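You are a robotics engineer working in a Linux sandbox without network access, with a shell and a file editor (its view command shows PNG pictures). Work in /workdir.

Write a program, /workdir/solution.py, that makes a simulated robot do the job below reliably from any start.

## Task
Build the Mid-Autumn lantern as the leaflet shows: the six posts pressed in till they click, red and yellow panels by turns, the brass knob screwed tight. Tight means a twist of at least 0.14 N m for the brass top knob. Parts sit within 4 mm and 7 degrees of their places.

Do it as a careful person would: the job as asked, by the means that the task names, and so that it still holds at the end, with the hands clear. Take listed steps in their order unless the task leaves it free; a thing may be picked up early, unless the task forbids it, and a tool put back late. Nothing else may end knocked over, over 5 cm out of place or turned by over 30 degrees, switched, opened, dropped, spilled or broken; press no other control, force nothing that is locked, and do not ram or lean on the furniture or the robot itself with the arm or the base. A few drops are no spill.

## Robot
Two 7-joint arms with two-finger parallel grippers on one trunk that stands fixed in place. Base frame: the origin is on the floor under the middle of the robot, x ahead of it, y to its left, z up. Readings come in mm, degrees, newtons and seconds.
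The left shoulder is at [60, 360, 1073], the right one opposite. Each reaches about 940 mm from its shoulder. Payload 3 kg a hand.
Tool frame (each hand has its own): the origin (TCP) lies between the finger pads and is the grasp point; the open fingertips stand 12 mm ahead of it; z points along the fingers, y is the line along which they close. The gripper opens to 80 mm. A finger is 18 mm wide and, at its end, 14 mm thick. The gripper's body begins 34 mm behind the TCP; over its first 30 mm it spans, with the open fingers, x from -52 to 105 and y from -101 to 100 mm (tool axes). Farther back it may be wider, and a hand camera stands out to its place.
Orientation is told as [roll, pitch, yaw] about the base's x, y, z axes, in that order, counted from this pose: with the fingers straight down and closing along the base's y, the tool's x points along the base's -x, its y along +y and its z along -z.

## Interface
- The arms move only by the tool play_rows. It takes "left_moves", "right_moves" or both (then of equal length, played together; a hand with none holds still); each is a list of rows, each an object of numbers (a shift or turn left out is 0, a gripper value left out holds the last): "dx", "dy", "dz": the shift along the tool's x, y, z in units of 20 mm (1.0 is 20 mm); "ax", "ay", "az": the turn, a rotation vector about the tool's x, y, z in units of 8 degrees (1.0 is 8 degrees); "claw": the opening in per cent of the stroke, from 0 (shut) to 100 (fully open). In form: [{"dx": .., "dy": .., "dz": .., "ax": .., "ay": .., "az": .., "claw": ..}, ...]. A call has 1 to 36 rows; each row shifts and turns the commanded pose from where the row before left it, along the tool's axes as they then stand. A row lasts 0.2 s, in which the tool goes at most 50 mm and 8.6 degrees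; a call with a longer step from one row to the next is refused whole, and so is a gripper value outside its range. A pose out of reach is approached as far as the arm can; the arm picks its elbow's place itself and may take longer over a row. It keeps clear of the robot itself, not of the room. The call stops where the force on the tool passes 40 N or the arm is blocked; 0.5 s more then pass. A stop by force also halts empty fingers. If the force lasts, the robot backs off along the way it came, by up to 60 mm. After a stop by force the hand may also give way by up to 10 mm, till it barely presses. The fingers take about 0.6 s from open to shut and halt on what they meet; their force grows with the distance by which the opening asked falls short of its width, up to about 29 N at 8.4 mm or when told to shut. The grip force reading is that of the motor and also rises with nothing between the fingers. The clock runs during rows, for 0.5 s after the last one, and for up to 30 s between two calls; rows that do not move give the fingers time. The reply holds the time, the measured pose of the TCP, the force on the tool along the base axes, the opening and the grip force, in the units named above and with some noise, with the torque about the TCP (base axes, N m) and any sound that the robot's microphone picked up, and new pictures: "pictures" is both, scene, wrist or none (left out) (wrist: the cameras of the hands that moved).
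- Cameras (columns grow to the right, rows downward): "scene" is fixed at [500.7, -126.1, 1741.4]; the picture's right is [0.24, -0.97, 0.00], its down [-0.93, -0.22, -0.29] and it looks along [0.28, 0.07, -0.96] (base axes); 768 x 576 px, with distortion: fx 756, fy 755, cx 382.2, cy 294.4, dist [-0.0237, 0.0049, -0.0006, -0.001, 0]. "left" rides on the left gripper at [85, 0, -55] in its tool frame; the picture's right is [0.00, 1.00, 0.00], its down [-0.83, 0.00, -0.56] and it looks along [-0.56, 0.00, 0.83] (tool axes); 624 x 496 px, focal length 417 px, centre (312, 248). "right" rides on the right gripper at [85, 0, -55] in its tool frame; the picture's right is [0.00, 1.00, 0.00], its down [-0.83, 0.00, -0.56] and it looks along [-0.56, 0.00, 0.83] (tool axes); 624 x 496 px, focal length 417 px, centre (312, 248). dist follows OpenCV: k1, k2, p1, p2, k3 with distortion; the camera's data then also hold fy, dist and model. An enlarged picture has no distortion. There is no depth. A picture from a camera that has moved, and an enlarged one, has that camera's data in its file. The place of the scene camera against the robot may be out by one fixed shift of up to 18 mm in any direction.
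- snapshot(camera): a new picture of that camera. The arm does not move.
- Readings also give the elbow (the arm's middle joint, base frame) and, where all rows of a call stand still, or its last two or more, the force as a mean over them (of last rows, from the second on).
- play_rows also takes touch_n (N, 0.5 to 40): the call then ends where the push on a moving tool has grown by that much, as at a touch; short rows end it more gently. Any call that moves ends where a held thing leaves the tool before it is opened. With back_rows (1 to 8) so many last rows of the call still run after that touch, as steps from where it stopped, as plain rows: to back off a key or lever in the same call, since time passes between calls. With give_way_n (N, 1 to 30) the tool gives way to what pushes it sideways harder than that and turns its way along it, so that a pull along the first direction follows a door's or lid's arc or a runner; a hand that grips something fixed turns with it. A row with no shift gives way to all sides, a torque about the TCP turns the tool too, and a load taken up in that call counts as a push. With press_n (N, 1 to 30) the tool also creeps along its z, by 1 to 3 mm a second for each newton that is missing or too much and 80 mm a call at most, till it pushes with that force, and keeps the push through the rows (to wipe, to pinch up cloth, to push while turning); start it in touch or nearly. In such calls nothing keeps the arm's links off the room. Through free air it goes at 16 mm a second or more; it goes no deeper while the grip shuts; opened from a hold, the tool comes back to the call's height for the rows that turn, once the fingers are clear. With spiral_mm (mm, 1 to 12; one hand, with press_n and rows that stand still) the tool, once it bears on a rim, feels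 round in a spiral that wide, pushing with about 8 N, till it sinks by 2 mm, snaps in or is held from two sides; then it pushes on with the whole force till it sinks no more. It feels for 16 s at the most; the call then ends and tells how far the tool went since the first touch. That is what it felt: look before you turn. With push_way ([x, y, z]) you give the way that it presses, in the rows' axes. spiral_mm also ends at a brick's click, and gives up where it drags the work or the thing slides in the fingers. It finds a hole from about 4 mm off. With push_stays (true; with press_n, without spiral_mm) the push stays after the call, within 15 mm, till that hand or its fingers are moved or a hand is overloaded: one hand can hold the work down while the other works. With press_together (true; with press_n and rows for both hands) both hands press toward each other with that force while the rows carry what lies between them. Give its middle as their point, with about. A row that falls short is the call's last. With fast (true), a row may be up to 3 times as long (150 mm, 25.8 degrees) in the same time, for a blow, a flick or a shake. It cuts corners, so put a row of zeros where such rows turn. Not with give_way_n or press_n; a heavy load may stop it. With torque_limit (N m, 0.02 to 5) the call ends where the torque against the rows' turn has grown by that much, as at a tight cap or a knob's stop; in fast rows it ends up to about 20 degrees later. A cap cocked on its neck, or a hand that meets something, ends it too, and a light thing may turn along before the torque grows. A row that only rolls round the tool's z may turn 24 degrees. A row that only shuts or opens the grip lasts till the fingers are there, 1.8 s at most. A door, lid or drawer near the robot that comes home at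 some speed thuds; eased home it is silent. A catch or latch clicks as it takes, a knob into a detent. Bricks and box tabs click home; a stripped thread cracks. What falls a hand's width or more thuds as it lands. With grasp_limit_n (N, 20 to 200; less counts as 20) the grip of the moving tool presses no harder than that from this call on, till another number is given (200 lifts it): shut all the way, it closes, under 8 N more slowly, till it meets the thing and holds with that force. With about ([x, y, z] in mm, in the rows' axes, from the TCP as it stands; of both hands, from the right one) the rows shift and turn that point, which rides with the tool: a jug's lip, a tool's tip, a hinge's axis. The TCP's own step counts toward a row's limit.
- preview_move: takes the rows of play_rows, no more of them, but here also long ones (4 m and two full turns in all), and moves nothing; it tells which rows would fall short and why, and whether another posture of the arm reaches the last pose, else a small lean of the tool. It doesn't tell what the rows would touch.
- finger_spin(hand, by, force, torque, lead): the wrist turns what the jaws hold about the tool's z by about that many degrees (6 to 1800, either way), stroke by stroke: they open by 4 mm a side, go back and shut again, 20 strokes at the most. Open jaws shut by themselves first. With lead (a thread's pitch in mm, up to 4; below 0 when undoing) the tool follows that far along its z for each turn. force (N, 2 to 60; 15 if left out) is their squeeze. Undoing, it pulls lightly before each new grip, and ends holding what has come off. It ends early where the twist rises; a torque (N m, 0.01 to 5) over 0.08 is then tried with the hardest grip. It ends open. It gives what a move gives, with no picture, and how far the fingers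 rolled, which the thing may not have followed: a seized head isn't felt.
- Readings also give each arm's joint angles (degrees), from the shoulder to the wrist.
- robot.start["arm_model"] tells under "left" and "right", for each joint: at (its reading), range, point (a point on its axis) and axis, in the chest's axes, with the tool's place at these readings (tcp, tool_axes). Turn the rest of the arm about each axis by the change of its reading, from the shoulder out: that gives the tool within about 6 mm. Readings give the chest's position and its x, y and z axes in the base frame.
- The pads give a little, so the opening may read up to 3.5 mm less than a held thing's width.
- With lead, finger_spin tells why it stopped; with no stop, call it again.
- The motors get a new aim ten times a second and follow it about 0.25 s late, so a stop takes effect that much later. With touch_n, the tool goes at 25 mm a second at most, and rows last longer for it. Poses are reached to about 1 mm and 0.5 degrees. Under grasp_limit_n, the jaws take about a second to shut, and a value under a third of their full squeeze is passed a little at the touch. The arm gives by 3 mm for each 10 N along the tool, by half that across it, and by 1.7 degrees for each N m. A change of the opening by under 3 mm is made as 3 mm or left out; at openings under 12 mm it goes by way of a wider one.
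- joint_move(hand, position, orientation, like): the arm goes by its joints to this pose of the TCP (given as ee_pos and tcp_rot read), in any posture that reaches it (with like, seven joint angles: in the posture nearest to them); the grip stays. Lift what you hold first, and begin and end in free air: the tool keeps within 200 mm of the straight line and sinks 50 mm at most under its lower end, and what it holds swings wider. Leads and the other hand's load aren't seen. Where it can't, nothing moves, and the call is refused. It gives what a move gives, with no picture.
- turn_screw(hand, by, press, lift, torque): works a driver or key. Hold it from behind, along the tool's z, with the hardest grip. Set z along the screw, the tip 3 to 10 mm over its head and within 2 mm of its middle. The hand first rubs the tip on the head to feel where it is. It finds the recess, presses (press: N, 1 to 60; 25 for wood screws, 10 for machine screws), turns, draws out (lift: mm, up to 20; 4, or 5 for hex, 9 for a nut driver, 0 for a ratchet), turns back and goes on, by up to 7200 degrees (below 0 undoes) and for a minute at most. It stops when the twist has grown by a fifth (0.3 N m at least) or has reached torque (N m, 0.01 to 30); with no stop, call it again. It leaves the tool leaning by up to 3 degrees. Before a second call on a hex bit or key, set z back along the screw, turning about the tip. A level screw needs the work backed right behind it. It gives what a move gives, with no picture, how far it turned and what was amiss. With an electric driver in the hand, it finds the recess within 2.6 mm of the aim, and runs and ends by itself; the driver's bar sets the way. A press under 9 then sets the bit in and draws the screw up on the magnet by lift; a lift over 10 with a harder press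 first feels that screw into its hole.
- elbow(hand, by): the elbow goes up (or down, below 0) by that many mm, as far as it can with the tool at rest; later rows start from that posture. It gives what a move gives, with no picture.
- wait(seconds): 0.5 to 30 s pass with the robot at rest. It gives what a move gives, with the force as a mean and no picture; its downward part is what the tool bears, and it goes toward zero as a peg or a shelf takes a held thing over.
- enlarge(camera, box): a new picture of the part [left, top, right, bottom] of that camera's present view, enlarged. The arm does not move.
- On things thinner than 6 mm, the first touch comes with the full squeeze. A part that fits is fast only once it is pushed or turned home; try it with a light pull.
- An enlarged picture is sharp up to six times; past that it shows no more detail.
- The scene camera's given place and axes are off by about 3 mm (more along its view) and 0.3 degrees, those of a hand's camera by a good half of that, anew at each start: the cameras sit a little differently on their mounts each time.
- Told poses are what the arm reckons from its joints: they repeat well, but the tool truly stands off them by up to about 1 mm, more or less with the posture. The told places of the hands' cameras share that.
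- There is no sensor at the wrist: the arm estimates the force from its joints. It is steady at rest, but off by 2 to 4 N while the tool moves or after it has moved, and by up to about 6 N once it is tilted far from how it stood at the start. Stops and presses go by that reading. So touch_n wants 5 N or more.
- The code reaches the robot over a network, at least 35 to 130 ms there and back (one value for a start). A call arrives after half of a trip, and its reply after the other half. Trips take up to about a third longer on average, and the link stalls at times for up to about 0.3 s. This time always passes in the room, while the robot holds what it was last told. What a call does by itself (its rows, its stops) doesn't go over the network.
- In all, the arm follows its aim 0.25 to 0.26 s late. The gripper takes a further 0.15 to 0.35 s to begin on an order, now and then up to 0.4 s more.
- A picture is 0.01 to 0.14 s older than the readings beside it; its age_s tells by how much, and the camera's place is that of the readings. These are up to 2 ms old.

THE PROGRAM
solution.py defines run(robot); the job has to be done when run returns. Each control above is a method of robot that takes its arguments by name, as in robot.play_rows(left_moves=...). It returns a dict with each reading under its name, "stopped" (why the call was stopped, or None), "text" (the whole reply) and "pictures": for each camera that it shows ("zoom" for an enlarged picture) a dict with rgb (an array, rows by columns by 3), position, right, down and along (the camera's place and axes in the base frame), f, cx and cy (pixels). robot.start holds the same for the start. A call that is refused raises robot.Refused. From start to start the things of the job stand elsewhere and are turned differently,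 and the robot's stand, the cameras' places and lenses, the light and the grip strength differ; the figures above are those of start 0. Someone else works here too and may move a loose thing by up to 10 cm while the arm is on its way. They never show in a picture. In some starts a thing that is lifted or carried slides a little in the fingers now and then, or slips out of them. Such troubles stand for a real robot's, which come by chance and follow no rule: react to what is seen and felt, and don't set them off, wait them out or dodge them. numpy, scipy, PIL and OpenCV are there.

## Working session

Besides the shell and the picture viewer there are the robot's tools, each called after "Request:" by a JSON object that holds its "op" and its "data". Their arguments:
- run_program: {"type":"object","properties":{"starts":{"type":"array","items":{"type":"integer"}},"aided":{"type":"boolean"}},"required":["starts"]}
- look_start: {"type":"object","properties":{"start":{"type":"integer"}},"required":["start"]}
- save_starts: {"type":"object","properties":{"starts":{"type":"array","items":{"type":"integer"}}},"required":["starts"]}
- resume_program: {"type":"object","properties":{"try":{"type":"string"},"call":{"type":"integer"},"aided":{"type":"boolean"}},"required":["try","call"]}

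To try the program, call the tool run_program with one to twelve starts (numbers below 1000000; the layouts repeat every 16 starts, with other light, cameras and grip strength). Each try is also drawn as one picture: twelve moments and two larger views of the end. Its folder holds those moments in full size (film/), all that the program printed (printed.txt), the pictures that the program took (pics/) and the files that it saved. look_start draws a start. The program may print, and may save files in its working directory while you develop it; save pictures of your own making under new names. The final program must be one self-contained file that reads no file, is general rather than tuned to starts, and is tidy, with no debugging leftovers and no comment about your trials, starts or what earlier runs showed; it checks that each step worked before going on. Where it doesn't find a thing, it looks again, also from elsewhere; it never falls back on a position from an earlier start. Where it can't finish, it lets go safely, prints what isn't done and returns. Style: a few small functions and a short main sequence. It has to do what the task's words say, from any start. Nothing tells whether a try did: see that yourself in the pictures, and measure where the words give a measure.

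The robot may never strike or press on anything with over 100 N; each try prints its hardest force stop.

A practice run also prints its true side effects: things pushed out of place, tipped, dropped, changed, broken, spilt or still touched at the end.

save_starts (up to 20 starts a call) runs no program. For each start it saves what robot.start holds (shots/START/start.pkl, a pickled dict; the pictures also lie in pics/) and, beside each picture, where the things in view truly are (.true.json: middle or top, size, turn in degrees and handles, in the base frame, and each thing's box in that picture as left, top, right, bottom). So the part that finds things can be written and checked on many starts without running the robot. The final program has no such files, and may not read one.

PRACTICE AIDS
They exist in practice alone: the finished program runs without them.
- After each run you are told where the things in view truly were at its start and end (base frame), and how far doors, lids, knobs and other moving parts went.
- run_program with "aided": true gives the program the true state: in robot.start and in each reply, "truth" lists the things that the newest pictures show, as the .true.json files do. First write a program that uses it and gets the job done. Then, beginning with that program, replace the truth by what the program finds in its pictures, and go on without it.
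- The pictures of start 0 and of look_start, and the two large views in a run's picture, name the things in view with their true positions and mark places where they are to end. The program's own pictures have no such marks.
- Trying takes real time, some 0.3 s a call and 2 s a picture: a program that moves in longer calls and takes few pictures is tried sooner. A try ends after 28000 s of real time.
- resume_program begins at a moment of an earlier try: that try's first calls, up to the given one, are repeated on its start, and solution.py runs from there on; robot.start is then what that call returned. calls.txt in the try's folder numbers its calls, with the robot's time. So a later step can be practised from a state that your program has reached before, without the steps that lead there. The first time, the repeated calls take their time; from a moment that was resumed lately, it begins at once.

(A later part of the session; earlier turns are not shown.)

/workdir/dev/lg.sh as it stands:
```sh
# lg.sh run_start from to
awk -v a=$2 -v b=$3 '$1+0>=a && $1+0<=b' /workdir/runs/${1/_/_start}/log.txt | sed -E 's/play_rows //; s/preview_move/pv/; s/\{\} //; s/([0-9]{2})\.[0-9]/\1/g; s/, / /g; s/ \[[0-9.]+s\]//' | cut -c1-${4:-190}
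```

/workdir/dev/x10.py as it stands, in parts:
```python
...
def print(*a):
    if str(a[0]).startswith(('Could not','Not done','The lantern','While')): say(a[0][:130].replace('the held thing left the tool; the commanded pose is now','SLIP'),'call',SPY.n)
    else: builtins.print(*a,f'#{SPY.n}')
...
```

Request:
{"op": "run_program", "data": {"starts": [138,140,141,142,143,144,145,146,147,148,149,150]}}

```text
start 138: the program ran to its end; ended at 1364 s after 718 calls; force stops 0; side effects: none; picture: runs/054_start138/film.png
truly, at the start (base frame, mm): lantern base middle [822.0, -39.0, 822.0], turned -91.0 degrees; red silk panel middle [649.0, -221.0, 790.0], turned 18.0 degrees; yellow silk panel middle [684.0, -327.0, 790.0], turned 18.0 degrees; red silk panel middle [660.0, -255.0, 790.0], turned 18.0 degrees; shadow drum middle [714.0, 381.0, 759.0], turned -73.0 degrees; yellow silk panel middle [695.0, -363.0, 790.0], turned 18.0 degrees; red silk panel middle [672.0, -291.0, 790.0], turned 18.0 degrees; yellow silk panel middle [708.0, -401.0, 790.0], turned 18.0 degrees; green lantern roof middle [805.0, 195.0, 741.0], turned -90.0 degrees; electric candle middle [624.0, 165.0, 762.0], turned 69.0 degrees; six-sided top frame middle [643.0, 35.0, 727.0], turned -82.0 degrees; bamboo post middle [822.0, -179.0, 797.0], turned 2.0 degrees; bamboo post middle [823.0, -221.0, 797.0], turned 2.0 degrees; bamboo post middle [824.0, -263.0, 797.0], turned 2.0 degrees; bamboo post middle [825.0, -305.0, 797.0], turned 2.0 degrees; bamboo post middle [826.0, -347.0, 797.0], turned 2.0 degrees
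truly, at the end (base frame, mm): lantern base middle [631.0, -96.0, 822.0], turned 54.0 degrees; shadow drum middle [631.0, -96.0, 797.0], turned 13.0 degrees; red silk panel middle [625.0, -158.0, 794.0], turned 174.0 degrees; yellow silk panel middle [574.0, -122.0, 794.0], turned 114.0 degrees; green lantern roof middle [631.0, -97.0, 891.0], turned 31.0 degrees; electric candle middle [632.0, -96.0, 778.0], turned -32.0 degrees; six-sided top frame middle [631.0, -96.0, 863.0], turned -5.0 degrees; bamboo post middle [659.0, -158.0, 802.0], turned 70.0 degrees; bamboo post middle [592.0, -151.0, 802.0], turned 54.0 degrees; brass top knob middle [631.0, -96.0, 928.0], turned -125.0 degrees; toffee middle [612.0, -540.0, 728.0], turned -90.0 degrees; black lead middle [632.0, 512.0, 723.0]; nougat middle [696.0, -540.0, 728.0], turned -90.0 degrees; panel rack middle [677.0, -307.0, 736.0], turned -71.0 degrees; black plug middle [721.0, 466.0, 726.0], turned -90.0 degrees; black plug middle [720.0, 558.0, 725.0], turned -90.0 degrees
The lantern is built. call 718

start 140: the program ran to its end; ended at 1458 s after 742 calls; force stops 0; side effects: none; picture: runs/054_start140/film.png
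truly, at the start (base frame, mm): lantern base middle [797.0, 20.0, 822.0], turned -89.0 degrees; red silk panel middle [601.0, -121.0, 790.0], turned -2.0 degrees; yellow silk panel middle [597.0, -233.0, 790.0], turned -2.0 degrees; red silk panel middle [600.0, -157.0, 790.0], turned -2.0 degrees; shadow drum middle [628.0, 359.0, 759.0], turned 5.0 degrees; yellow silk panel middle [595.0, -271.0, 790.0], turned -2.0 degrees; red silk panel middle [599.0, -195.0, 790.0], turned -2.0 degrees; yellow silk panel middle [594.0, -311.0, 790.0], turned -2.0 degrees; green lantern roof middle [805.0, 245.0, 741.0], turned -90.0 degrees; electric candle middle [784.0, 406.0, 762.0], turned 96.0 degrees; six-sided top frame middle [626.0, 141.0, 727.0], turned -97.0 degrees; bamboo post middle [747.0, -154.0, 797.0], turned 9.0 degrees; bamboo post middle [753.0, -195.0, 797.0], turned 9.0 degrees; bamboo post middle [759.0, -237.0, 797.0], turned 9.0 degrees; bamboo post middle [766.0, -278.0, 797.0], turned 9.0 degrees; bamboo post middle [772.0, -320.0, 797.0], turned 9.0 degrees
truly, at the end (base frame, mm): lantern base middle [634.0, -2.0, 822.0], turned 94.0 degrees; yellow silk panel middle [607.0, -58.0, 794.0], turned -26.0 degrees; shadow drum middle [634.0, -2.0, 797.0], turned 142.0 degrees; yellow silk panel middle [696.0, 3.0, 794.0], turned -86.0 degrees; red silk panel middle [666.0, -47.0, 794.0], turned 34.0 degrees; green lantern roof middle [633.0, -2.0, 891.0], turned 59.0 degrees; six-sided top frame middle [635.0, -2.0, 863.0], turned 34.0 degrees; bamboo post middle [695.0, -32.0, 802.0], turned 109.0 degrees; bamboo post middle [639.0, -70.0, 802.0], turned 109.0 degrees; brass top knob middle [634.0, -2.0, 928.0], turned 4.0 degrees; toffee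 middle [612.0, -490.0, 728.0], turned -90.0 degrees; black lead middle [632.0, 562.0, 723.0]; nougat middle [696.0, -490.0, 728.0], turned -90.0 degrees; panel rack middle [598.0, -217.0, 736.0], turned -93.0 degrees
Could not put on the drum: it is not between the fingers. call 55
The lantern is built. call 742

start 141: the program ran to its end; ended at 1311 s after 672 calls; force stops 0; side effects: none; picture: runs/054_start141/film.png
truly, at the start (base frame, mm): lantern base middle [819.0, -35.0, 822.0], turned -88.0 degrees; red silk panel middle [658.0, -117.0, 790.0], turned 3.0 degrees; yellow silk panel middle [664.0, -229.0, 790.0], turned 3.0 degrees; red silk panel middle [660.0, -153.0, 790.0], turned 3.0 degrees; shadow drum middle [723.0, 336.0, 759.0], turned 1.0 degrees; yellow silk panel middle [665.0, -267.0, 790.0], turned 3.0 degrees; red silk panel middle [662.0, -191.0, 790.0], turned 3.0 degrees; yellow silk panel middle [667.0, -307.0, 790.0], turned 3.0 degrees; green lantern roof middle [805.0, 195.0, 741.0], turned -90.0 degrees; electric candle middle [668.0, 238.0, 762.0], turned -3.0 degrees; six-sided top frame middle [637.0, 107.0, 727.0], turned -98.0 degrees; bamboo post middle [768.0, -162.0, 797.0], turned 1.0 degrees; bamboo post middle [769.0, -204.0, 797.0], turned 1.0 degrees; bamboo post middle [769.0, -246.0, 797.0], turned 1.0 degrees; bamboo post middle [770.0, -288.0, 797.0], turned 1.0 degrees; bamboo post middle [771.0, -330.0, 797.0], turned 1.0 degrees
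truly, at the end (base frame, mm): lantern base middle [632.0, 7.0, 822.0], turned 77.0 degrees; yellow silk panel middle [595.0, -35.0, 794.0], turned 137.0 degrees; shadow drum middle [633.0, 7.0, 797.0], turned 111.0 degrees; red silk panel middle [652.0, -53.0, 794.0], turned -163.0 degrees; green lantern roof middle [632.0, 7.0, 891.0], turned -3.0 degrees; electric candle middle [633.0, 7.0, 778.0], turned -144.0 degrees; six-sided top frame middle [633.0, 7.0, 863.0], turned -103.0 degrees; bamboo post middle [682.0, -39.0, 802.0], turned 92.0 degrees; bamboo post middle [617.0, -60.0, 802.0], turned 92.0 degrees; bamboo post middle [567.0, -14.0, 802.0], turned 122.0 degrees; brass top knob middle [632.0, 7.0, 928.0], turned -164.0 degrees; toffee middle [612.0, -540.0, 728.0], turned -90.0 degrees; black lead middle [632.0, 512.0, 723.0]; nougat middle [696.0, -540.0, 728.0], turned -90.0 degrees; black plug middle [721.0, 466.0, 726.0], turned -90.0 degrees; black plug middle [720.0, 558.0, 725.0], turned -90.0 degrees
The lantern is built. call 672

start 142: the program ran to its end; ended at 1446 s after 760 calls; force stops 0; side effects: none; picture: runs/054_start142/film.png
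truly, at the start (base frame, mm): lantern base middle [802.0, -133.0, 822.0], turned -77.0 degrees; red silk panel middle [647.0, -321.0, 790.0], turned 24.0 degrees; yellow silk panel middle [692.0, -423.0, 790.0], turned 24.0 degrees; red silk panel middle [661.0, -353.0, 790.0], turned 24.0 degrees; shadow drum middle [717.0, 260.0, 759.0], turned -53.0 degrees; yellow silk panel middle [708.0, -457.0, 790.0], turned 24.0 degrees; red silk panel middle [677.0, -388.0, 790.0], turned 24.0 degrees; yellow silk panel middle [724.0, -494.0, 790.0], turned 24.0 degrees; green lantern roof middle [794.0, 113.0, 741.0], turned -89.0 degrees; electric candle middle [603.0, 127.0, 762.0], turned -150.0 degrees; six-sided top frame middle [617.0, -48.0, 727.0], turned 86.0 degrees; bamboo post middle [834.0, -278.0, 797.0], turned -1.0 degrees; bamboo post middle [834.0, -320.0, 797.0], turned -1.0 degrees; bamboo post middle [833.0, -362.0, 797.0], turned -1.0 degrees; bamboo post middle [832.0, -404.0, 797.0], turned -1.0 degrees; bamboo post middle [832.0, -446.0, 797.0], turned -1.0 degrees
truly, at the end (base frame, mm): lantern base middle [635.0, -101.0, 822.0], turned 164.0 degrees; red silk panel middle [620.0, -154.0, 794.0], turned -16.0 degrees; yellow silk panel middle [574.0, -116.0, 794.0], turned -76.0 degrees; yellow silk panel middle [678.0, -146.0, 794.0], turned -136.0 degrees; red silk panel middle [689.0, -87.0, 794.0], turned -76.0 degrees; green lantern roof middle [636.0, -100.0, 891.0], turned -54.0 degrees; six-sided top frame middle [636.0, -101.0, 863.0], turned 104.0 degrees; bamboo post middle [700.0, -119.0, 802.0], turned -167.0 degrees; bamboo post middle [652.0, -167.0, 802.0], turned -121.0 degrees; bamboo post middle [586.0, -148.0,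 802.0], turned -46.0 degrees; brass top knob middle [635.0, -101.0, 928.0], turned 76.0 degrees; black lead middle [632.0, 412.0, 723.0]; panel rack middle [684.0, -404.0, 736.0], turned -66.0 degrees; toffee middle [612.0, -640.0, 728.0], turned -90.0 degrees; black plug middle [720.0, 458.0, 725.0], turned -90.0 degrees; yellow plug middle [723.0, 517.0, 726.0], turned -90.0 degrees
Could not put on the roof: it is not between the fingers. call 498
The lantern is built. call 760

start 143: the program ran to its end; ended at 1183 s after 639 calls; force stops 0; side effects: none; picture: runs/054_start143/film.png
truly, at the start (base frame, mm): lantern base middle [792.0, -46.0, 822.0], turned -85.0 degrees; red silk panel middle [684.0, -181.0, 790.0], turned -11.0 degrees; yellow silk panel middle [662.0, -290.0, 790.0], turned -11.0 degrees; red silk panel middle [677.0, -216.0, 790.0], turned -11.0 degrees; shadow drum middle [701.0, 400.0, 759.0], turned 46.0 degrees; yellow silk panel middle [655.0, -328.0, 790.0], turned -11.0 degrees; red silk panel middle [670.0, -253.0, 790.0], turned -11.0 degrees; yellow silk panel middle [647.0, -367.0, 790.0], turned -11.0 degrees; green lantern roof middle [805.0, 195.0, 741.0], turned -90.0 degrees; electric candle middle [593.0, 334.0, 762.0], turned -112.0 degrees; six-sided top frame middle [608.0, 165.0, 727.0], turned -165.0 degrees; bamboo post middle [848.0, -177.0, 797.0], turned 5.0 degrees; bamboo post middle [851.0, -218.0, 797.0], turned 5.0 degrees; bamboo post middle [855.0, -260.0, 797.0], turned 5.0 degrees; bamboo post middle [858.0, -302.0, 797.0], turned 5.0 degrees; bamboo post middle [862.0, -344.0, 797.0], turned 5.0 degrees
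truly, at the end (base frame, mm): lantern base middle [635.0, -52.0, 822.0], turned 78.0 degrees; red silk panel middle [653.0, -105.0, 794.0], turned 18.0 degrees; red silk panel middle [581.0, -41.0, 794.0], turned 78.0 degrees; shadow drum middle [636.0, -52.0, 797.0], turned 160.0 degrees; yellow silk panel middle [594.0, -99.0, 794.0], turned 138.0 degrees; green lantern roof middle [635.0, -52.0, 891.0], turned 49.0 degrees; electric candle middle [635.0, -53.0, 778.0], turned 92.0 degrees; six-sided top frame middle [635.0, -52.0, 863.0], turned -101.0 degrees; bamboo post middle [686.0, -97.0, 802.0], turned 123.0 degrees; bamboo post middle [621.0, -118.0, 802.0], turned 123.0 degrees; bamboo post middle [571.0, -73.0, 802.0], turned 78.0 degrees; bamboo post middle [585.0, -7.0, 802.0], turned -102.0 degrees; brass top knob middle [635.0, -52.0, 928.0], turned -170.0 degrees; toffee middle [612.0, -540.0, 728.0], turned -90.0 degrees; black lead middle [632.0, 512.0, 723.0]; nougat middle [696.0, -540.0, 728.0], turned -90.0 degrees
The lantern is built. call 639

start 144: the program ran to its end; ended at 1697 s after 834 calls; force stops 0; side effects: none; picture: runs/054_start144/film.png
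truly, at the start (base frame, mm): lantern base middle [824.0, -41.0, 822.0], turned -94.0 degrees; red silk panel middle [626.0, -97.0, 790.0], turned 9.0 degrees; yellow silk panel middle [644.0, -207.0, 790.0], turned 9.0 degrees; red silk panel middle [632.0, -132.0, 790.0], turned 9.0 degrees; shadow drum middle [664.0, 267.0, 759.0], turned 13.0 degrees; yellow silk panel middle [650.0, -244.0, 790.0], turned 9.0 degrees; red silk panel middle [638.0, -169.0, 790.0], turned 9.0 degrees; yellow silk panel middle [657.0, -284.0, 790.0], turned 9.0 degrees; green lantern roof middle [805.0, 195.0, 741.0], turned -90.0 degrees; electric candle middle [674.0, 192.0, 762.0], turned 8.0 degrees; six-sided top frame middle [655.0, 75.0, 727.0], turned -90.0 degrees; bamboo post middle [755.0, -202.0, 797.0], turned 3.0 degrees; bamboo post middle [757.0, -244.0, 797.0], turned 3.0 degrees; bamboo post middle [759.0, -286.0, 797.0], turned 3.0 degrees; bamboo post middle [761.0, -328.0, 797.0], turned 3.0 degrees; bamboo post middle [763.0, -370.0, 797.0], turned 3.0 degrees
truly, at the end (base frame, mm): lantern base middle [633.0, 38.0, 822.0], turned -104.0 degrees; yellow silk panel middle [616.0, 93.0, 794.0], turned 16.0 degrees; red silk panel middle [651.0, -22.0, 794.0], turned 16.0 degrees; shadow drum middle [633.0, 38.0, 797.0], turned 89.0 degrees; yellow silk panel middle [687.0, 25.0, 794.0], turned 76.0 degrees; red silk panel middle [572.0, 52.0, 794.0], turned 76.0 degrees; yellow silk panel middle [590.0, -8.0, 794.0], turned -44.0 degrees; green lantern roof middle [632.0, 38.0, 891.0], turned 57.0 degrees; six-sided top frame middle [632.0, 38.0, 863.0], turned -104.0 degrees; bamboo post middle [682.0, -9.0, 802.0], turned -29.0 degrees; bamboo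 post middle [617.0, -28.0, 802.0], turned -29.0 degrees; bamboo post middle [568.0, 19.0, 802.0], turned -29.0 degrees; bamboo post middle [584.0, 85.0, 802.0], turned -20.0 degrees; brass top knob middle [633.0, 38.0, 928.0], turned -100.0 degrees; toffee middle [612.0, -540.0, 728.0], turned -90.0 degrees; black lead middle [632.0, 512.0, 723.0]
Could not screw the knob tight: the left arm did not get there: stopped in row 4 (left hand): the held thing left the tool; the co call 604
The lantern is built. call 834

start 145: the program ran to its end; ended at 1688 s after 841 calls; force stops 0; side effects: none; picture: runs/054_start145/film.png
truly, at the start (base frame, mm): lantern base middle [814.0, -40.0, 822.0], turned -92.0 degrees; red silk panel middle [684.0, -170.0, 790.0], turned 6.0 degrees; yellow silk panel middle [696.0, -281.0, 790.0], turned 6.0 degrees; red silk panel middle [688.0, -205.0, 790.0], turned 6.0 degrees; shadow drum middle [609.0, 240.0, 759.0], turned 25.0 degrees; yellow silk panel middle [700.0, -319.0, 790.0], turned 6.0 degrees; red silk panel middle [692.0, -243.0, 790.0], turned 6.0 degrees; yellow silk panel middle [704.0, -359.0, 790.0], turned 6.0 degrees; green lantern roof middle [805.0, 195.0, 741.0], turned -90.0 degrees; electric candle middle [686.0, 281.0, 762.0], turned 160.0 degrees; six-sided top frame middle [632.0, 75.0, 727.0], turned -88.0 degrees; bamboo post middle [851.0, -194.0, 797.0], turned -4.0 degrees; bamboo post middle [848.0, -236.0, 797.0], turned -4.0 degrees; bamboo post middle [844.0, -277.0, 797.0], turned -4.0 degrees; bamboo post middle [841.0, -319.0, 797.0], turned -4.0 degrees; bamboo post middle [838.0, -361.0, 797.0], turned -4.0 degrees
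truly, at the end (base frame, mm): lantern base middle [629.0, -52.0, 822.0], turned 23.0 degrees; yellow silk panel middle [654.0, -110.0, 794.0], turned 23.0 degrees; green lantern roof middle [629.0, -53.0, 891.0], turned -5.0 degrees; bamboo post middle [683.0, -94.0, 802.0], turned 127.0 degrees; bamboo post middle [621.0, -120.0, 802.0], turned 37.0 degrees; brass top knob middle [629.0, -52.0, 928.0], turned 24.0 degrees; toffee middle [612.0, -540.0, 728.0], turned -90.0 degrees; black lead middle [632.0, 512.0, 723.0]; nougat middle [696.0, -540.0, 728.0], turned -90.0 degrees; black plug middle [721.0, 466.0, 726.0], turned -90.0 degrees; black plug middle [720.0, 558.0, 725.0], turned -90.0 degrees
Could not put on the drum: it is not between the fingers. call 57
Could not screw the knob tight: the left arm did not get there: stopped in row 18 (left hand): the held thing left the tool; the c call 607
The lantern is built. call 841

start 146: the program ran to its end; ended at 1679 s after 824 calls; force stops 0; side effects: none; picture: runs/054_start146/film.png
truly, at the start (base frame, mm): lantern base middle [812.0, -80.0, 822.0], turned -90.0 degrees; red silk panel middle [676.0, -186.0, 790.0], turned -21.0 degrees; yellow silk panel middle [635.0, -290.0, 790.0], turned -21.0 degrees; red silk panel middle [663.0, -219.0, 790.0], turned -21.0 degrees; shadow drum middle [757.0, 324.0, 759.0], turned -176.0 degrees; yellow silk panel middle [621.0, -325.0, 790.0], turned -21.0 degrees; red silk panel middle [649.0, -254.0, 790.0], turned -21.0 degrees; yellow silk panel middle [606.0, -363.0, 790.0], turned -21.0 degrees; green lantern roof middle [805.0, 145.0, 741.0], turned -90.0 degrees; electric candle middle [680.0, 253.0, 762.0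], turned -50.0 degrees; six-sided top frame middle [616.0, 107.0, 727.0], turned -159.0 degrees; bamboo post middle [870.0, -220.0, 797.0], turned -6.0 degrees; bamboo post middle [866.0, -262.0, 797.0], turned -6.0 degrees; bamboo post middle [861.0, -304.0, 797.0], turned -6.0 degrees; bamboo post middle [857.0, -345.0, 797.0], turned -6.0 degrees; bamboo post middle [853.0, -387.0, 797.0], turned -6.0 degrees
truly, at the end (base frame, mm): lantern base middle [635.0, -53.0, 822.0], turned -179.0 degrees; red silk panel middle [637.0, -108.0, 794.0], turned -179.0 degrees; yellow silk panel middle [582.0, -86.0, 794.0], turned -59.0 degrees; green lantern roof middle [634.0, -53.0, 891.0], turned 161.0 degrees; six-sided top frame middle [636.0, -53.0, 863.0], turned 121.0 degrees; bamboo post middle [567.0, -54.0, 802.0], turned -88.0 degrees; bamboo post middle [670.0, -111.0, 802.0], turned 167.0 degrees; bamboo post middle [602.0, -112.0, 802.0], turned -122.0 degrees; brass top knob middle [635.0, -53.0, 928.0], turned -169.0 degrees; black lead middle [632.0, 462.0, 723.0]; toffee middle [612.0, -590.0, 728.0], turned -90.0 degrees; panel rack middle [641.0, -273.0, 736.0], turned -111.0 degrees; black plug middle [721.0, 416.0, 726.0], turned -90.0 degrees; black plug middle [720.0, 508.0, 725.0], turned -90.0 degrees; nougat middle [696.0, -590.0, 728.0], turned -90.0 degrees; yellow plug middle [723.0, 567.0, 726.0], turned -90.0 degrees
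Could not screw the knob tight: the left arm did not get there: stopped in row 3 (left hand): the held thing left the tool; the co call 546
The lantern is built. call 824

start 147: the program ran to its end; ended at 1491 s after 744 calls; force stops 0; side effects: none; picture: runs/054_start147/film.png
truly, at the start (base frame, mm): lantern base middle [817.0, -45.0, 822.0], turned -87.0 degrees; red silk panel middle [727.0, -219.0, 790.0], turned -19.0 degrees; yellow silk panel middle [690.0, -325.0, 790.0], turned -19.0 degrees; red silk panel middle [715.0, -253.0, 790.0], turned -19.0 degrees; shadow drum middle [672.0, 384.0, 759.0], turned 96.0 degrees; yellow silk panel middle [678.0, -361.0, 790.0], turned -19.0 degrees; red silk panel middle [703.0, -289.0, 790.0], turned -19.0 degrees; yellow silk panel middle [665.0, -399.0, 790.0], turned -19.0 degrees; green lantern roof middle [805.0, 195.0, 741.0], turned -90.0 degrees; electric candle middle [596.0, 238.0, 762.0], turned -6.0 degrees; six-sided top frame middle [640.0, 90.0, 727.0], turned -80.0 degrees; bamboo post middle [863.0, -194.0, 797.0], turned -14.0 degrees; bamboo post middle [853.0, -235.0, 797.0], turned -14.0 degrees; bamboo post middle [842.0, -275.0, 797.0], turned -14.0 degrees; bamboo post middle [832.0, -316.0, 797.0], turned -14.0 degrees; bamboo post middle [822.0, -357.0, 797.0], turned -14.0 degrees
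truly, at the end (base frame, mm): lantern base middle [634.0, -103.0, 822.0], turned 12.0 degrees; red silk panel middle [589.0, -146.0, 794.0], turned 132.0 degrees; yellow silk panel middle [648.0, -164.0, 794.0], turned -168.0 degrees; shadow drum middle [634.0, -104.0, 797.0], turned -78.0 degrees; yellow silk panel middle [575.0, -84.0, 794.0], turned 72.0 degrees; red silk panel middle [623.0, -49.0, 794.0], turned -168.0 degrees; yellow silk panel middle [675.0, -66.0, 794.0], turned 132.0 degrees; green lantern roof middle [634.0, -104.0, 891.0], turned -23.0 degrees; electric candle middle [634.0, -104.0, 778.0], turned 147.0 degrees; six-sided top frame middle [634.0, -104.0, 863.0], turned -168.0 degrees; bamboo post middle [680.0, -153.0, 802.0], turned 163.0 degrees; bamboo post middle [614.0, -168.0, 802.0], turned 27.0 degrees; bamboo post middle [568.0, -118.0, 802.0], turned 27.0 degrees; bamboo post middle [588.0, -53.0, 802.0], turned 57.0 degrees; brass top knob middle [634.0, -103.0, 928.0], turned 8.0 degrees; toffee middle [612.0, -540.0, 728.0], turned -90.0 degrees
Could not screw the knob tight: it is not between the fingers. call 530
The lantern is built. call 744

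start 148: the program ran to its end; ended at 1423 s after 740 calls; force stops 0; side effects: none; picture: runs/054_start148/film.png
truly, at the start (base frame, mm): lantern base middle [815.0, -23.0, 822.0], turned -92.0 degrees; red silk panel middle [676.0, -141.0, 790.0], turned -19.0 degrees; yellow silk panel middle [640.0, -247.0, 790.0], turned -19.0 degrees; red silk panel middle [665.0, -175.0, 790.0], turned -19.0 degrees; shadow drum middle [655.0, 227.0, 759.0], turned -7.0 degrees; yellow silk panel middle [628.0, -283.0, 790.0], turned -19.0 degrees; red silk panel middle [653.0, -211.0, 790.0], turned -19.0 degrees; yellow silk panel middle [615.0, -321.0, 790.0], turned -19.0 degrees; green lantern roof middle [805.0, 195.0, 741.0], turned -90.0 degrees; electric candle middle [783.0, 384.0, 762.0], turned -22.0 degrees; six-sided top frame middle [628.0, 50.0, 727.0], turned 6.0 degrees; bamboo post middle [863.0, -195.0, 797.0], turned -11.0 degrees; bamboo post middle [855.0, -237.0, 797.0], turned -11.0 degrees; bamboo post middle [847.0, -278.0, 797.0], turned -11.0 degrees; bamboo post middle [839.0, -319.0, 797.0], turned -11.0 degrees; bamboo post middle [832.0, -360.0, 797.0], turned -11.0 degrees
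truly, at the end (base frame, mm): lantern base middle [634.0, -14.0, 822.0], turned 11.0 degrees; red silk panel middle [587.0, -55.0, 794.0], turned -49.0 degrees; yellow silk panel middle [582.0, 4.0, 794.0], turned 71.0 degrees; red silk panel middle [693.0, -35.0, 794.0], turned -109.0 degrees; shadow drum middle [634.0, -15.0, 797.0], turned -144.0 degrees; yellow silk panel middle [645.0, -68.0, 794.0], turned 11.0 degrees; red silk panel middle [625.0, 40.0, 794.0], turned -169.0 degrees; yellow silk panel middle [676.0, 22.0, 794.0], turned -49.0 degrees; green lantern roof middle [635.0, -14.0, 891.0], turned 0.0 degrees; electric candle middle [634.0, -14.0, 778.0], turned 34.0 degrees; six-sided top frame middle [634.0, -14.0, 863.0], turned 70.0 degrees; bamboo post middle [701.0, -2.0, 802.0], turned 100.0 degrees; bamboo post middle [679.0, -66.0, 802.0], turned 148.0 degrees; bamboo post middle [612.0, -78.0, 802.0], turned 57.0 degrees; bamboo post middle [568.0, -27.0, 802.0], turned 133.0 degrees; brass top knob middle [634.0, -14.0, 928.0], turned -75.0 degrees
The lantern is built. call 740

start 149: the program ran to its end; ended at 1331 s after 691 calls; force stops 0; side effects: none; picture: runs/054_start149/film.png
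truly, at the start (base frame, mm): lantern base middle [802.0, 35.0, 822.0], turned -86.0 degrees; red silk panel middle [636.0, -138.0, 790.0], turned 0.0 degrees; yellow silk panel middle [635.0, -250.0, 790.0], turned 0.0 degrees; red silk panel middle [635.0, -174.0, 790.0], turned 0.0 degrees; shadow drum middle [747.0, 374.0, 759.0], turned -13.0 degrees; yellow silk panel middle [635.0, -288.0, 790.0], turned 0.0 degrees; red silk panel middle [635.0, -212.0, 790.0], turned 0.0 degrees; yellow silk panel middle [635.0, -328.0, 790.0], turned 0.0 degrees; green lantern roof middle [805.0, 245.0, 741.0], turned -90.0 degrees; electric candle middle [632.0, 411.0, 762.0], turned -35.0 degrees; six-sided top frame middle [635.0, 139.0, 727.0], turned 92.0 degrees; bamboo post middle [750.0, -140.0, 797.0], turned 30.0 degrees; bamboo post middle [771.0, -176.0, 797.0], turned 30.0 degrees; bamboo post middle [792.0, -212.0, 797.0], turned 30.0 degrees; bamboo post middle [813.0, -249.0, 797.0], turned 30.0 degrees; bamboo post middle [834.0, -285.0, 797.0], turned 30.0 degrees
truly, at the end (base frame, mm): lantern base middle [634.0, -12.0, 822.0], turned 112.0 degrees; shadow drum middle [635.0, -12.0, 797.0], turned 156.0 degrees; green lantern roof middle [635.0, -13.0, 891.0], turned 87.0 degrees; electric candle middle [635.0, -12.0, 778.0], turned -74.0 degrees; six-sided top frame middle [634.0, -11.0, 863.0], turned 112.0 degrees; brass top knob middle [634.0, -12.0, 928.0], turned 14.0 degrees; toffee middle [612.0, -490.0, 728.0], turned -90.0 degrees; black lead middle [632.0, 562.0, 723.0]; nougat middle [696.0, -490.0, 728.0], turned -90.0 degrees; black plug middle [721.0, 516.0, 726.0], turned -90.0 degrees; panel rack middle [635.0, -231.0, 736.0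], turned -90.0 degrees
The lantern is built. call 691

start 150: the program ran to its end; ended at 1209 s after 642 calls; force stops 0; side effects: none; picture: runs/054_start150/film.png
truly, at the start (base frame, mm): lantern base middle [818.0, -138.0, 822.0], turned -92.0 degrees; red silk panel middle [687.0, -274.0, 790.0], turned -18.0 degrees; yellow silk panel middle [653.0, -380.0, 790.0], turned -18.0 degrees; red silk panel middle [676.0, -308.0, 790.0], turned -18.0 degrees; shadow drum middle [612.0, 216.0, 759.0], turned 99.0 degrees; yellow silk panel middle [641.0, -416.0, 790.0], turned -18.0 degrees; red silk panel middle [664.0, -344.0, 790.0], turned -18.0 degrees; yellow silk panel middle [628.0, -454.0, 790.0], turned -18.0 degrees; green lantern roof middle [805.0, 95.0, 741.0], turned -90.0 degrees; electric candle middle [618.0, 82.0, 762.0], turned 127.0 degrees; six-sided top frame middle [652.0, -44.0, 727.0], turned -90.0 degrees; bamboo post middle [792.0, -267.0, 797.0], turned 0.0 degrees; bamboo post middle [792.0, -309.0, 797.0], turned 0.0 degrees; bamboo post middle [792.0, -351.0, 797.0], turned 0.0 degrees; bamboo post middle [792.0, -393.0, 797.0], turned 0.0 degrees; bamboo post middle [792.0, -435.0, 797.0], turned 0.0 degrees
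truly, at the end (base frame, mm): lantern base middle [637.0, -100.0, 822.0], turned 24.0 degrees; red silk panel middle [606.0, -145.0, 794.0], turned 144.0 degrees; yellow silk panel middle [582.0, -94.0, 794.0], turned 84.0 degrees; red silk panel middle [615.0, -49.0, 794.0], turned -156.0 degrees; shadow drum middle [638.0, -100.0, 797.0], turned 148.0 degrees; yellow silk panel middle [664.0, -156.0, 794.0], turned 24.0 degrees; red silk panel middle [700.0, -105.0, 794.0], turned 84.0 degrees; yellow silk panel middle [669.0, -54.0, 794.0], turned 144.0 degrees; green lantern roof middle [637.0, -100.0, 891.0], turned -11.0 degrees; electric candle middle [638.0, -100.0, 778.0], turned -92.0 degrees; six-sided top frame middle [637.0, -100.0, 863.0], turned 24.0 degrees; bamboo post middle [700.0, -72.0, 802.0], turned 85.0 degrees; bamboo post middle [693.0, -139.0, 802.0], turned 39.0 degrees; bamboo post middle [631.0, -167.0, 802.0], turned 39.0 degrees; bamboo post middle [576.0, -128.0, 802.0], turned 39.0 degrees; bamboo post middle [582.0, -60.0, 802.0], turned 39.0 degrees
The lantern is built. call 642
```

```bash
cd /workdir; cp -r src tmp/src_054; for s in 144 145 146; do echo == $s; grep -A60 "== 20" runs/054_start$s/full.txt | grep -E "plan|picked|Could|located|hunted" | cut -c1-190; done; bash dev/lg.sh 054_144 602 605; bash dev/lg.sh 054_145 603 608; bash dev/lg.sh 054_146 544 547
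```

```text
== 144
   located knob 0.72 [681.98 359.21 731.  ] tilt 90 heading -44 #527
plan knob left [ -3.5   9.5   0.  -90.   21.   14.    0.    0. ] [11.2, 11.2] [680.04 361.1  734.5  -44.22   0.    -0.  ] [ 690.25  320.43  734.5  -120.      0.      0.  ] #531
picked knob 20.7 [-1.65 -0.77 -0.21] #536
   located knob 0.74 [687.66 315.97 731.  ] tilt 90 heading -119 #560
plan knob left [ 3.5  9.5  0.  90.  21.  14.   0.   0. ] [11.2, 11.2] [688.97 318.33 734.5   61.01   0.     0.  ] [690.43 290.25 734.5   30.     0.     0.  ] #564
picked knob 20.7 [ 0.68 -0.56 -1.  ] #569
   located knob 0.73 [687.82 289.79 731.  ] tilt 90 heading -150 #594
plan knob left [ -5.51  13.5    0.   -44.    21.    14.     0.     0.  ] [5.7, 8.4] [ 686.7   289.13  736.51 -149.69   46.     -0.  ] [690.   291.58 737.5  -90.   -28.     0.  ] #598
picked knob 20.7 [ 1.42 -0.54  1.01] #603
Could not screw the knob tight: the left arm did not get there: stopped in row 4 (left hand): the held thing left the tool; the co call 604
   hunted knob 0.67 [691.67 271.35 731.  ] tilt 90 #636
   located knob 0.73 [691.35 271.71 731.  ] tilt 90 heading -164 #654
plan knob left [ 3.5  9.5  0.  90.  21.  14.   0.   0. ] [11.2, 11.2] [693.95 272.44 734.5   15.7    0.     0.  ] [690.43 280.25 734.5   30.     0.     0.  ] #658
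picked knob 20.7 [ 1.3 -0.  -0. ] #663
   located knob 0.73 [688.05 279.31 731.  ] tilt 90 heading -149 #687
plan knob left [ -5.51  13.5    0.   -44.    21.    14.     0.     0.  ] [5.7, 8.4] [ 686.94  278.65  736.51 -149.26   46.      0.  ] [690.   291.58 737.5  -90.   -28.     0.  ] #692
picked knob 20.7 [-0.1  -0.09 -0.26] #698
   located knob 0.8 [689.43 292.78 732.21] tilt 0 heading 0 #715
plan knob left [ 0 16  0  0 21 16  0  0] [11.2, 11.2] [ 689.43  292.78  736.   -152.59    0.      0.  ] [ 635.86   37.14  934.35 -174.85    0.      0.  ] #719
picked knob 21.1 [-0.39 -1.3   0.09] #725
== 145
   located knob 0.7 [683.73 283.27 731.  ] tilt 90 heading 89 #595
plan knob left [ -5.51  13.5    0.   -44.    21.    14.     0.     0.  ] [6.6, 8.4] [683.74 284.57 736.51  89.31  46.    -0.  ] [690.   201.58 737.5  -90.   -28.     0.  ] #599
picked knob 20.8 [-0.26  1.35  1.3 ] #604
Could not screw the knob tight: the left arm did not get there: stopped in row 18 (left hand): the held thing left the tool; the c call 607
   hunted knob 0.76 [710.58 250.64 733.94] tilt 126 #640
   located knob 0.78 [710.53 250.65 733.94] tilt 126 heading 1 #659
plan knob left [  5.85   9.5    0.   110.    21.    14.     0.     0.  ] [9.1, 9.2] [ 711.72  250.67  740.27 -178.96  -15.5     0.  ] [690.   269.5  736.85 -90.    20.     0.  ] #664
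picked knob 20.5 [ 1.24 -0.64 -0.54] #669
   located knob 0.7 [688.56 273.36 731.  ] tilt 90 heading 90 #693
plan knob left [ -5.51  13.5    0.   -44.    21.    14.     0.     0.  ] [6.6, 8.4] [688.57 274.65 736.51  89.75  46.     0.  ] [690.   201.58 737.5  -90.   -28.     0.  ] #697
picked knob 20.8 [-0.38 -0.96 -0.55] #703
   located knob 0.81 [687.79 198.43 732.21] tilt 0 heading 0 #721
plan knob left [ 0 16  0  0 21 16  0  0] [11.2, 10.8] [ 687.79  198.43  736.   -168.91    0.      0.  ] [629.83 -52.6  934.1  -17.19   0.     0.  ] #725
picked knob 20.5 [-0.37 -0.36 -0.1 ] #732
== 146
   located knob 0.81 [680.5  280.86 732.21] tilt 0 heading 0 #533
plan knob left [ 0 16  0  0 21 16  0  0] [11.2, 10.8] [ 680.5   280.86  736.   -116.68    0.      0.  ] [632.92 -52.16 934.31 -16.63   0.     0.  ] #537
picked knob 21.1 [-0.45  0.42  0.5 ] #544
Could not screw the knob tight: the left arm did not get there: stopped in row 3 (left hand): the held thing left the tool; the co call 546
   hunted knob 0.69 [712.33 273.17 731.  ] tilt 90 #578
   located knob 0.72 [712.52 273.22 731.  ] tilt 90 heading -19 #596
plan knob left [ -3.5   9.5   0.  -90.   21.   14.    0.    0. ] [11.2, 11.2] [709.97 274.1  734.5  -19.1    0.    -0.  ] [ 690.25  230.43  734.5  -120.      0.      0.  ] #600
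picked knob 20.7 [-1.23 -0.95 -1.3 ] #605
   located knob 0.74 [689.11 227.17 731.  ] tilt 90 heading -119 #628
plan knob left [ -5.51  13.5    0.   -44.    21.    14.     0.     0.  ] [-2.2, 8.4] [ 688.48  226.05  736.51 -119.38   46.      0.  ] [690.   201.58 737.5  -90.   -28.     0.  ] #632
picked knob 21.1 [ 0.16 -0.27 -0.13] #638
   located knob 0.81 [690.19 201.68 732.21] tilt 0 heading 0 #661
plan knob left [ 0 16  0  0 21 16  0  0] [11.2, 10.8] [690.19 201.68 736.    26.26   0.     0.  ] [632.92 -52.16 934.31 -16.63   0.     0.  ] #665
picked knob 21.4 [ 0.96 -0.2   0.6 ] #671
602 l 4 {'touch_n': 6} t1178 [685 287 736] [0.3 45 -149] F[0.0 -0.2 1.5] w34 g0.0 q[31 48 -24 107 -108 15 -25]  
603 l 3 t1180 [685 287 736] [0.3 45 -149] F[0.2 -0.3 1.6] w20 g30 q[31 48 -24 107 -108 15 -25]  
604 l 4 t1181 [685 287 761] [0.3 45 -149] F[-1.2 0.0 -0.5] w0.0 g24 q[31 44 -25 109 -106 15 -28] stopped in row 4 (left hand): the held thing left the tool; the commanded pose is now the mea
605 l 3 t1183 [685 287 761] [0.3 45 -149] F[-1.1 0.0 -0.4] w3.9 g0.1 q[31 44 -25 109 -106 15 -28]  
603 l 4 {'touch_n': 6} t1158 [685 285 737] [-0.2 45 89] F[-2.8 -2.1 0.9] w35 g0.1 q[-15 51 14 98 48 48 44]  
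604 l 3 t1160 [685 285 737] [-0.2 45 89] F[-2.5 -2.0 0.9] w20 g43 q[-15 51 14 98 48 48 44]  
605 l 4 t1161 [684 285 762] [-0.2 45 89] F[-2.2 0.1 -3.5] w20 g43 q[-15 47 14 100 48 49 46]  
606 l pv 11 every row is in reach
607 l 36 t1165 [688 251 762] [0.1 -0.2 11] F[-1.2 -1.6 0.7] w0.0 g30 q[8.8 42 1.1 105 -1.7 32 22] stopped in row 18 (left hand): the held thing left the tool; the commanded pose is now the m
608 l 3 t1167 [688 251 762] [0.1 -0.1 11] F[-1.3 -1.8 0.7] w3.9 g0.1 q[8.8 42 1.1 105 -1.7 32 22]  
544 l 3 t1058 [680 281 736] [-0.2 -0.3 -122] F[-0.1 -0.6 0.3] w21 g25 q[5.2 44 1.9 106 -2.3 29 -113]  
545 l 4 t1059 [680 282 760] [-0.2 -0.3 -122] F[1.4 0.2 -0.3] w21 g26 q[4.9 41 2.2 107 -2.4 31 -113]  
546 l 24 t1061 [680 281 855] [0.1 -0.1 -122] F[0.4 0.2 -0.3] w0.0 g19 q[5.5 29 1.7 110 -1.1 39 -114] stopped in row 3 (left hand): the held thing left the tool; the commanded pose is now the
547 l 3 t1062 [680 282 855] [0.0 -0.1 -122] F[0.3 -0.1 -0.3] w3.9 g0.0 q[5.5 29 1.7 110 -1.1 39 -114]  
```

```bash
cd /workdir && ls runs/054_start150 | grep -v -E "^(v|f|s)[0-9rt]" | head -20; head -c 600 runs/054_start150/printed.txt
```

```text
calls.txt
film
film.png
full.txt
log.txt
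pics
printed.txt
solution.py
The lantern is built. call 642
```

```bash
cd /workdir && python - <<'E'
import numpy as np
D=[((638.2,40),-165,[(600,0),(655,-21),(699,23),(585,54),(623,100),(683,83)]),
((632.2,-100.8),-22,[(656,-43),(613,-152),(667,-144),(687,-93),(571,-111),(593,-52)]),
((634.1,-14.2),11,[(587,-55),(582,4),(693,-35),(645,-68),(625,40),(676,22)]),
((637.4,-100),24,[(606,-145),(582,-94),(615,-49),(664,-156),(700,-105),(669,-54)]),
((636,-50),38,[(602,-6),(582,-58),(698,-41),(670,-93),(616,-101)]),
((631.2,-103),41,[(570,-116),(685,-93),(667,-145),(590,-56),(613,-156)]),
((634.2,-102.3),-133,[(575,-122),(623,-157),(646,-48),(687,-85),(681,-144)]),
((632.8,38),-104,[(616,93),(651,-22),(687,25),(572,52),(590,-8)]),
((634,-103.5),12,[(589,-146),(648,-164),(575,-84),(623,-49),(675,-66)]),
((634,-57.2),104,[(580,-70),(595,-17),(678,-101),(617,-117)]),
((635.3,-101),164,[(620,-154),(574,-116),(678,-146),(689,-87)])]
R=[];T=[]
for c,y,ps in D:
    for p in ps:
        d=np.subtract(p,c); a=np.degrees(np.arctan2(d[1],d[0]))-y-90; a=(a+30)%60-30
        r=np.hypot(*d); R.append(r*np.cos(np.radians(a))); T.append(r*np.sin(np.radians(a)))
R=np.array(R);T=np.array(T)
for m in (R<57.5,R>60.5): print(m.sum(),R[m].mean().round(2),R[m].std().round(2))
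print(len(R),T.std(),abs(T).max())
E
```

```text
30 55.33 0.4
26 62.43 0.38
57 0.7829534765528785 1.583340522407991
```

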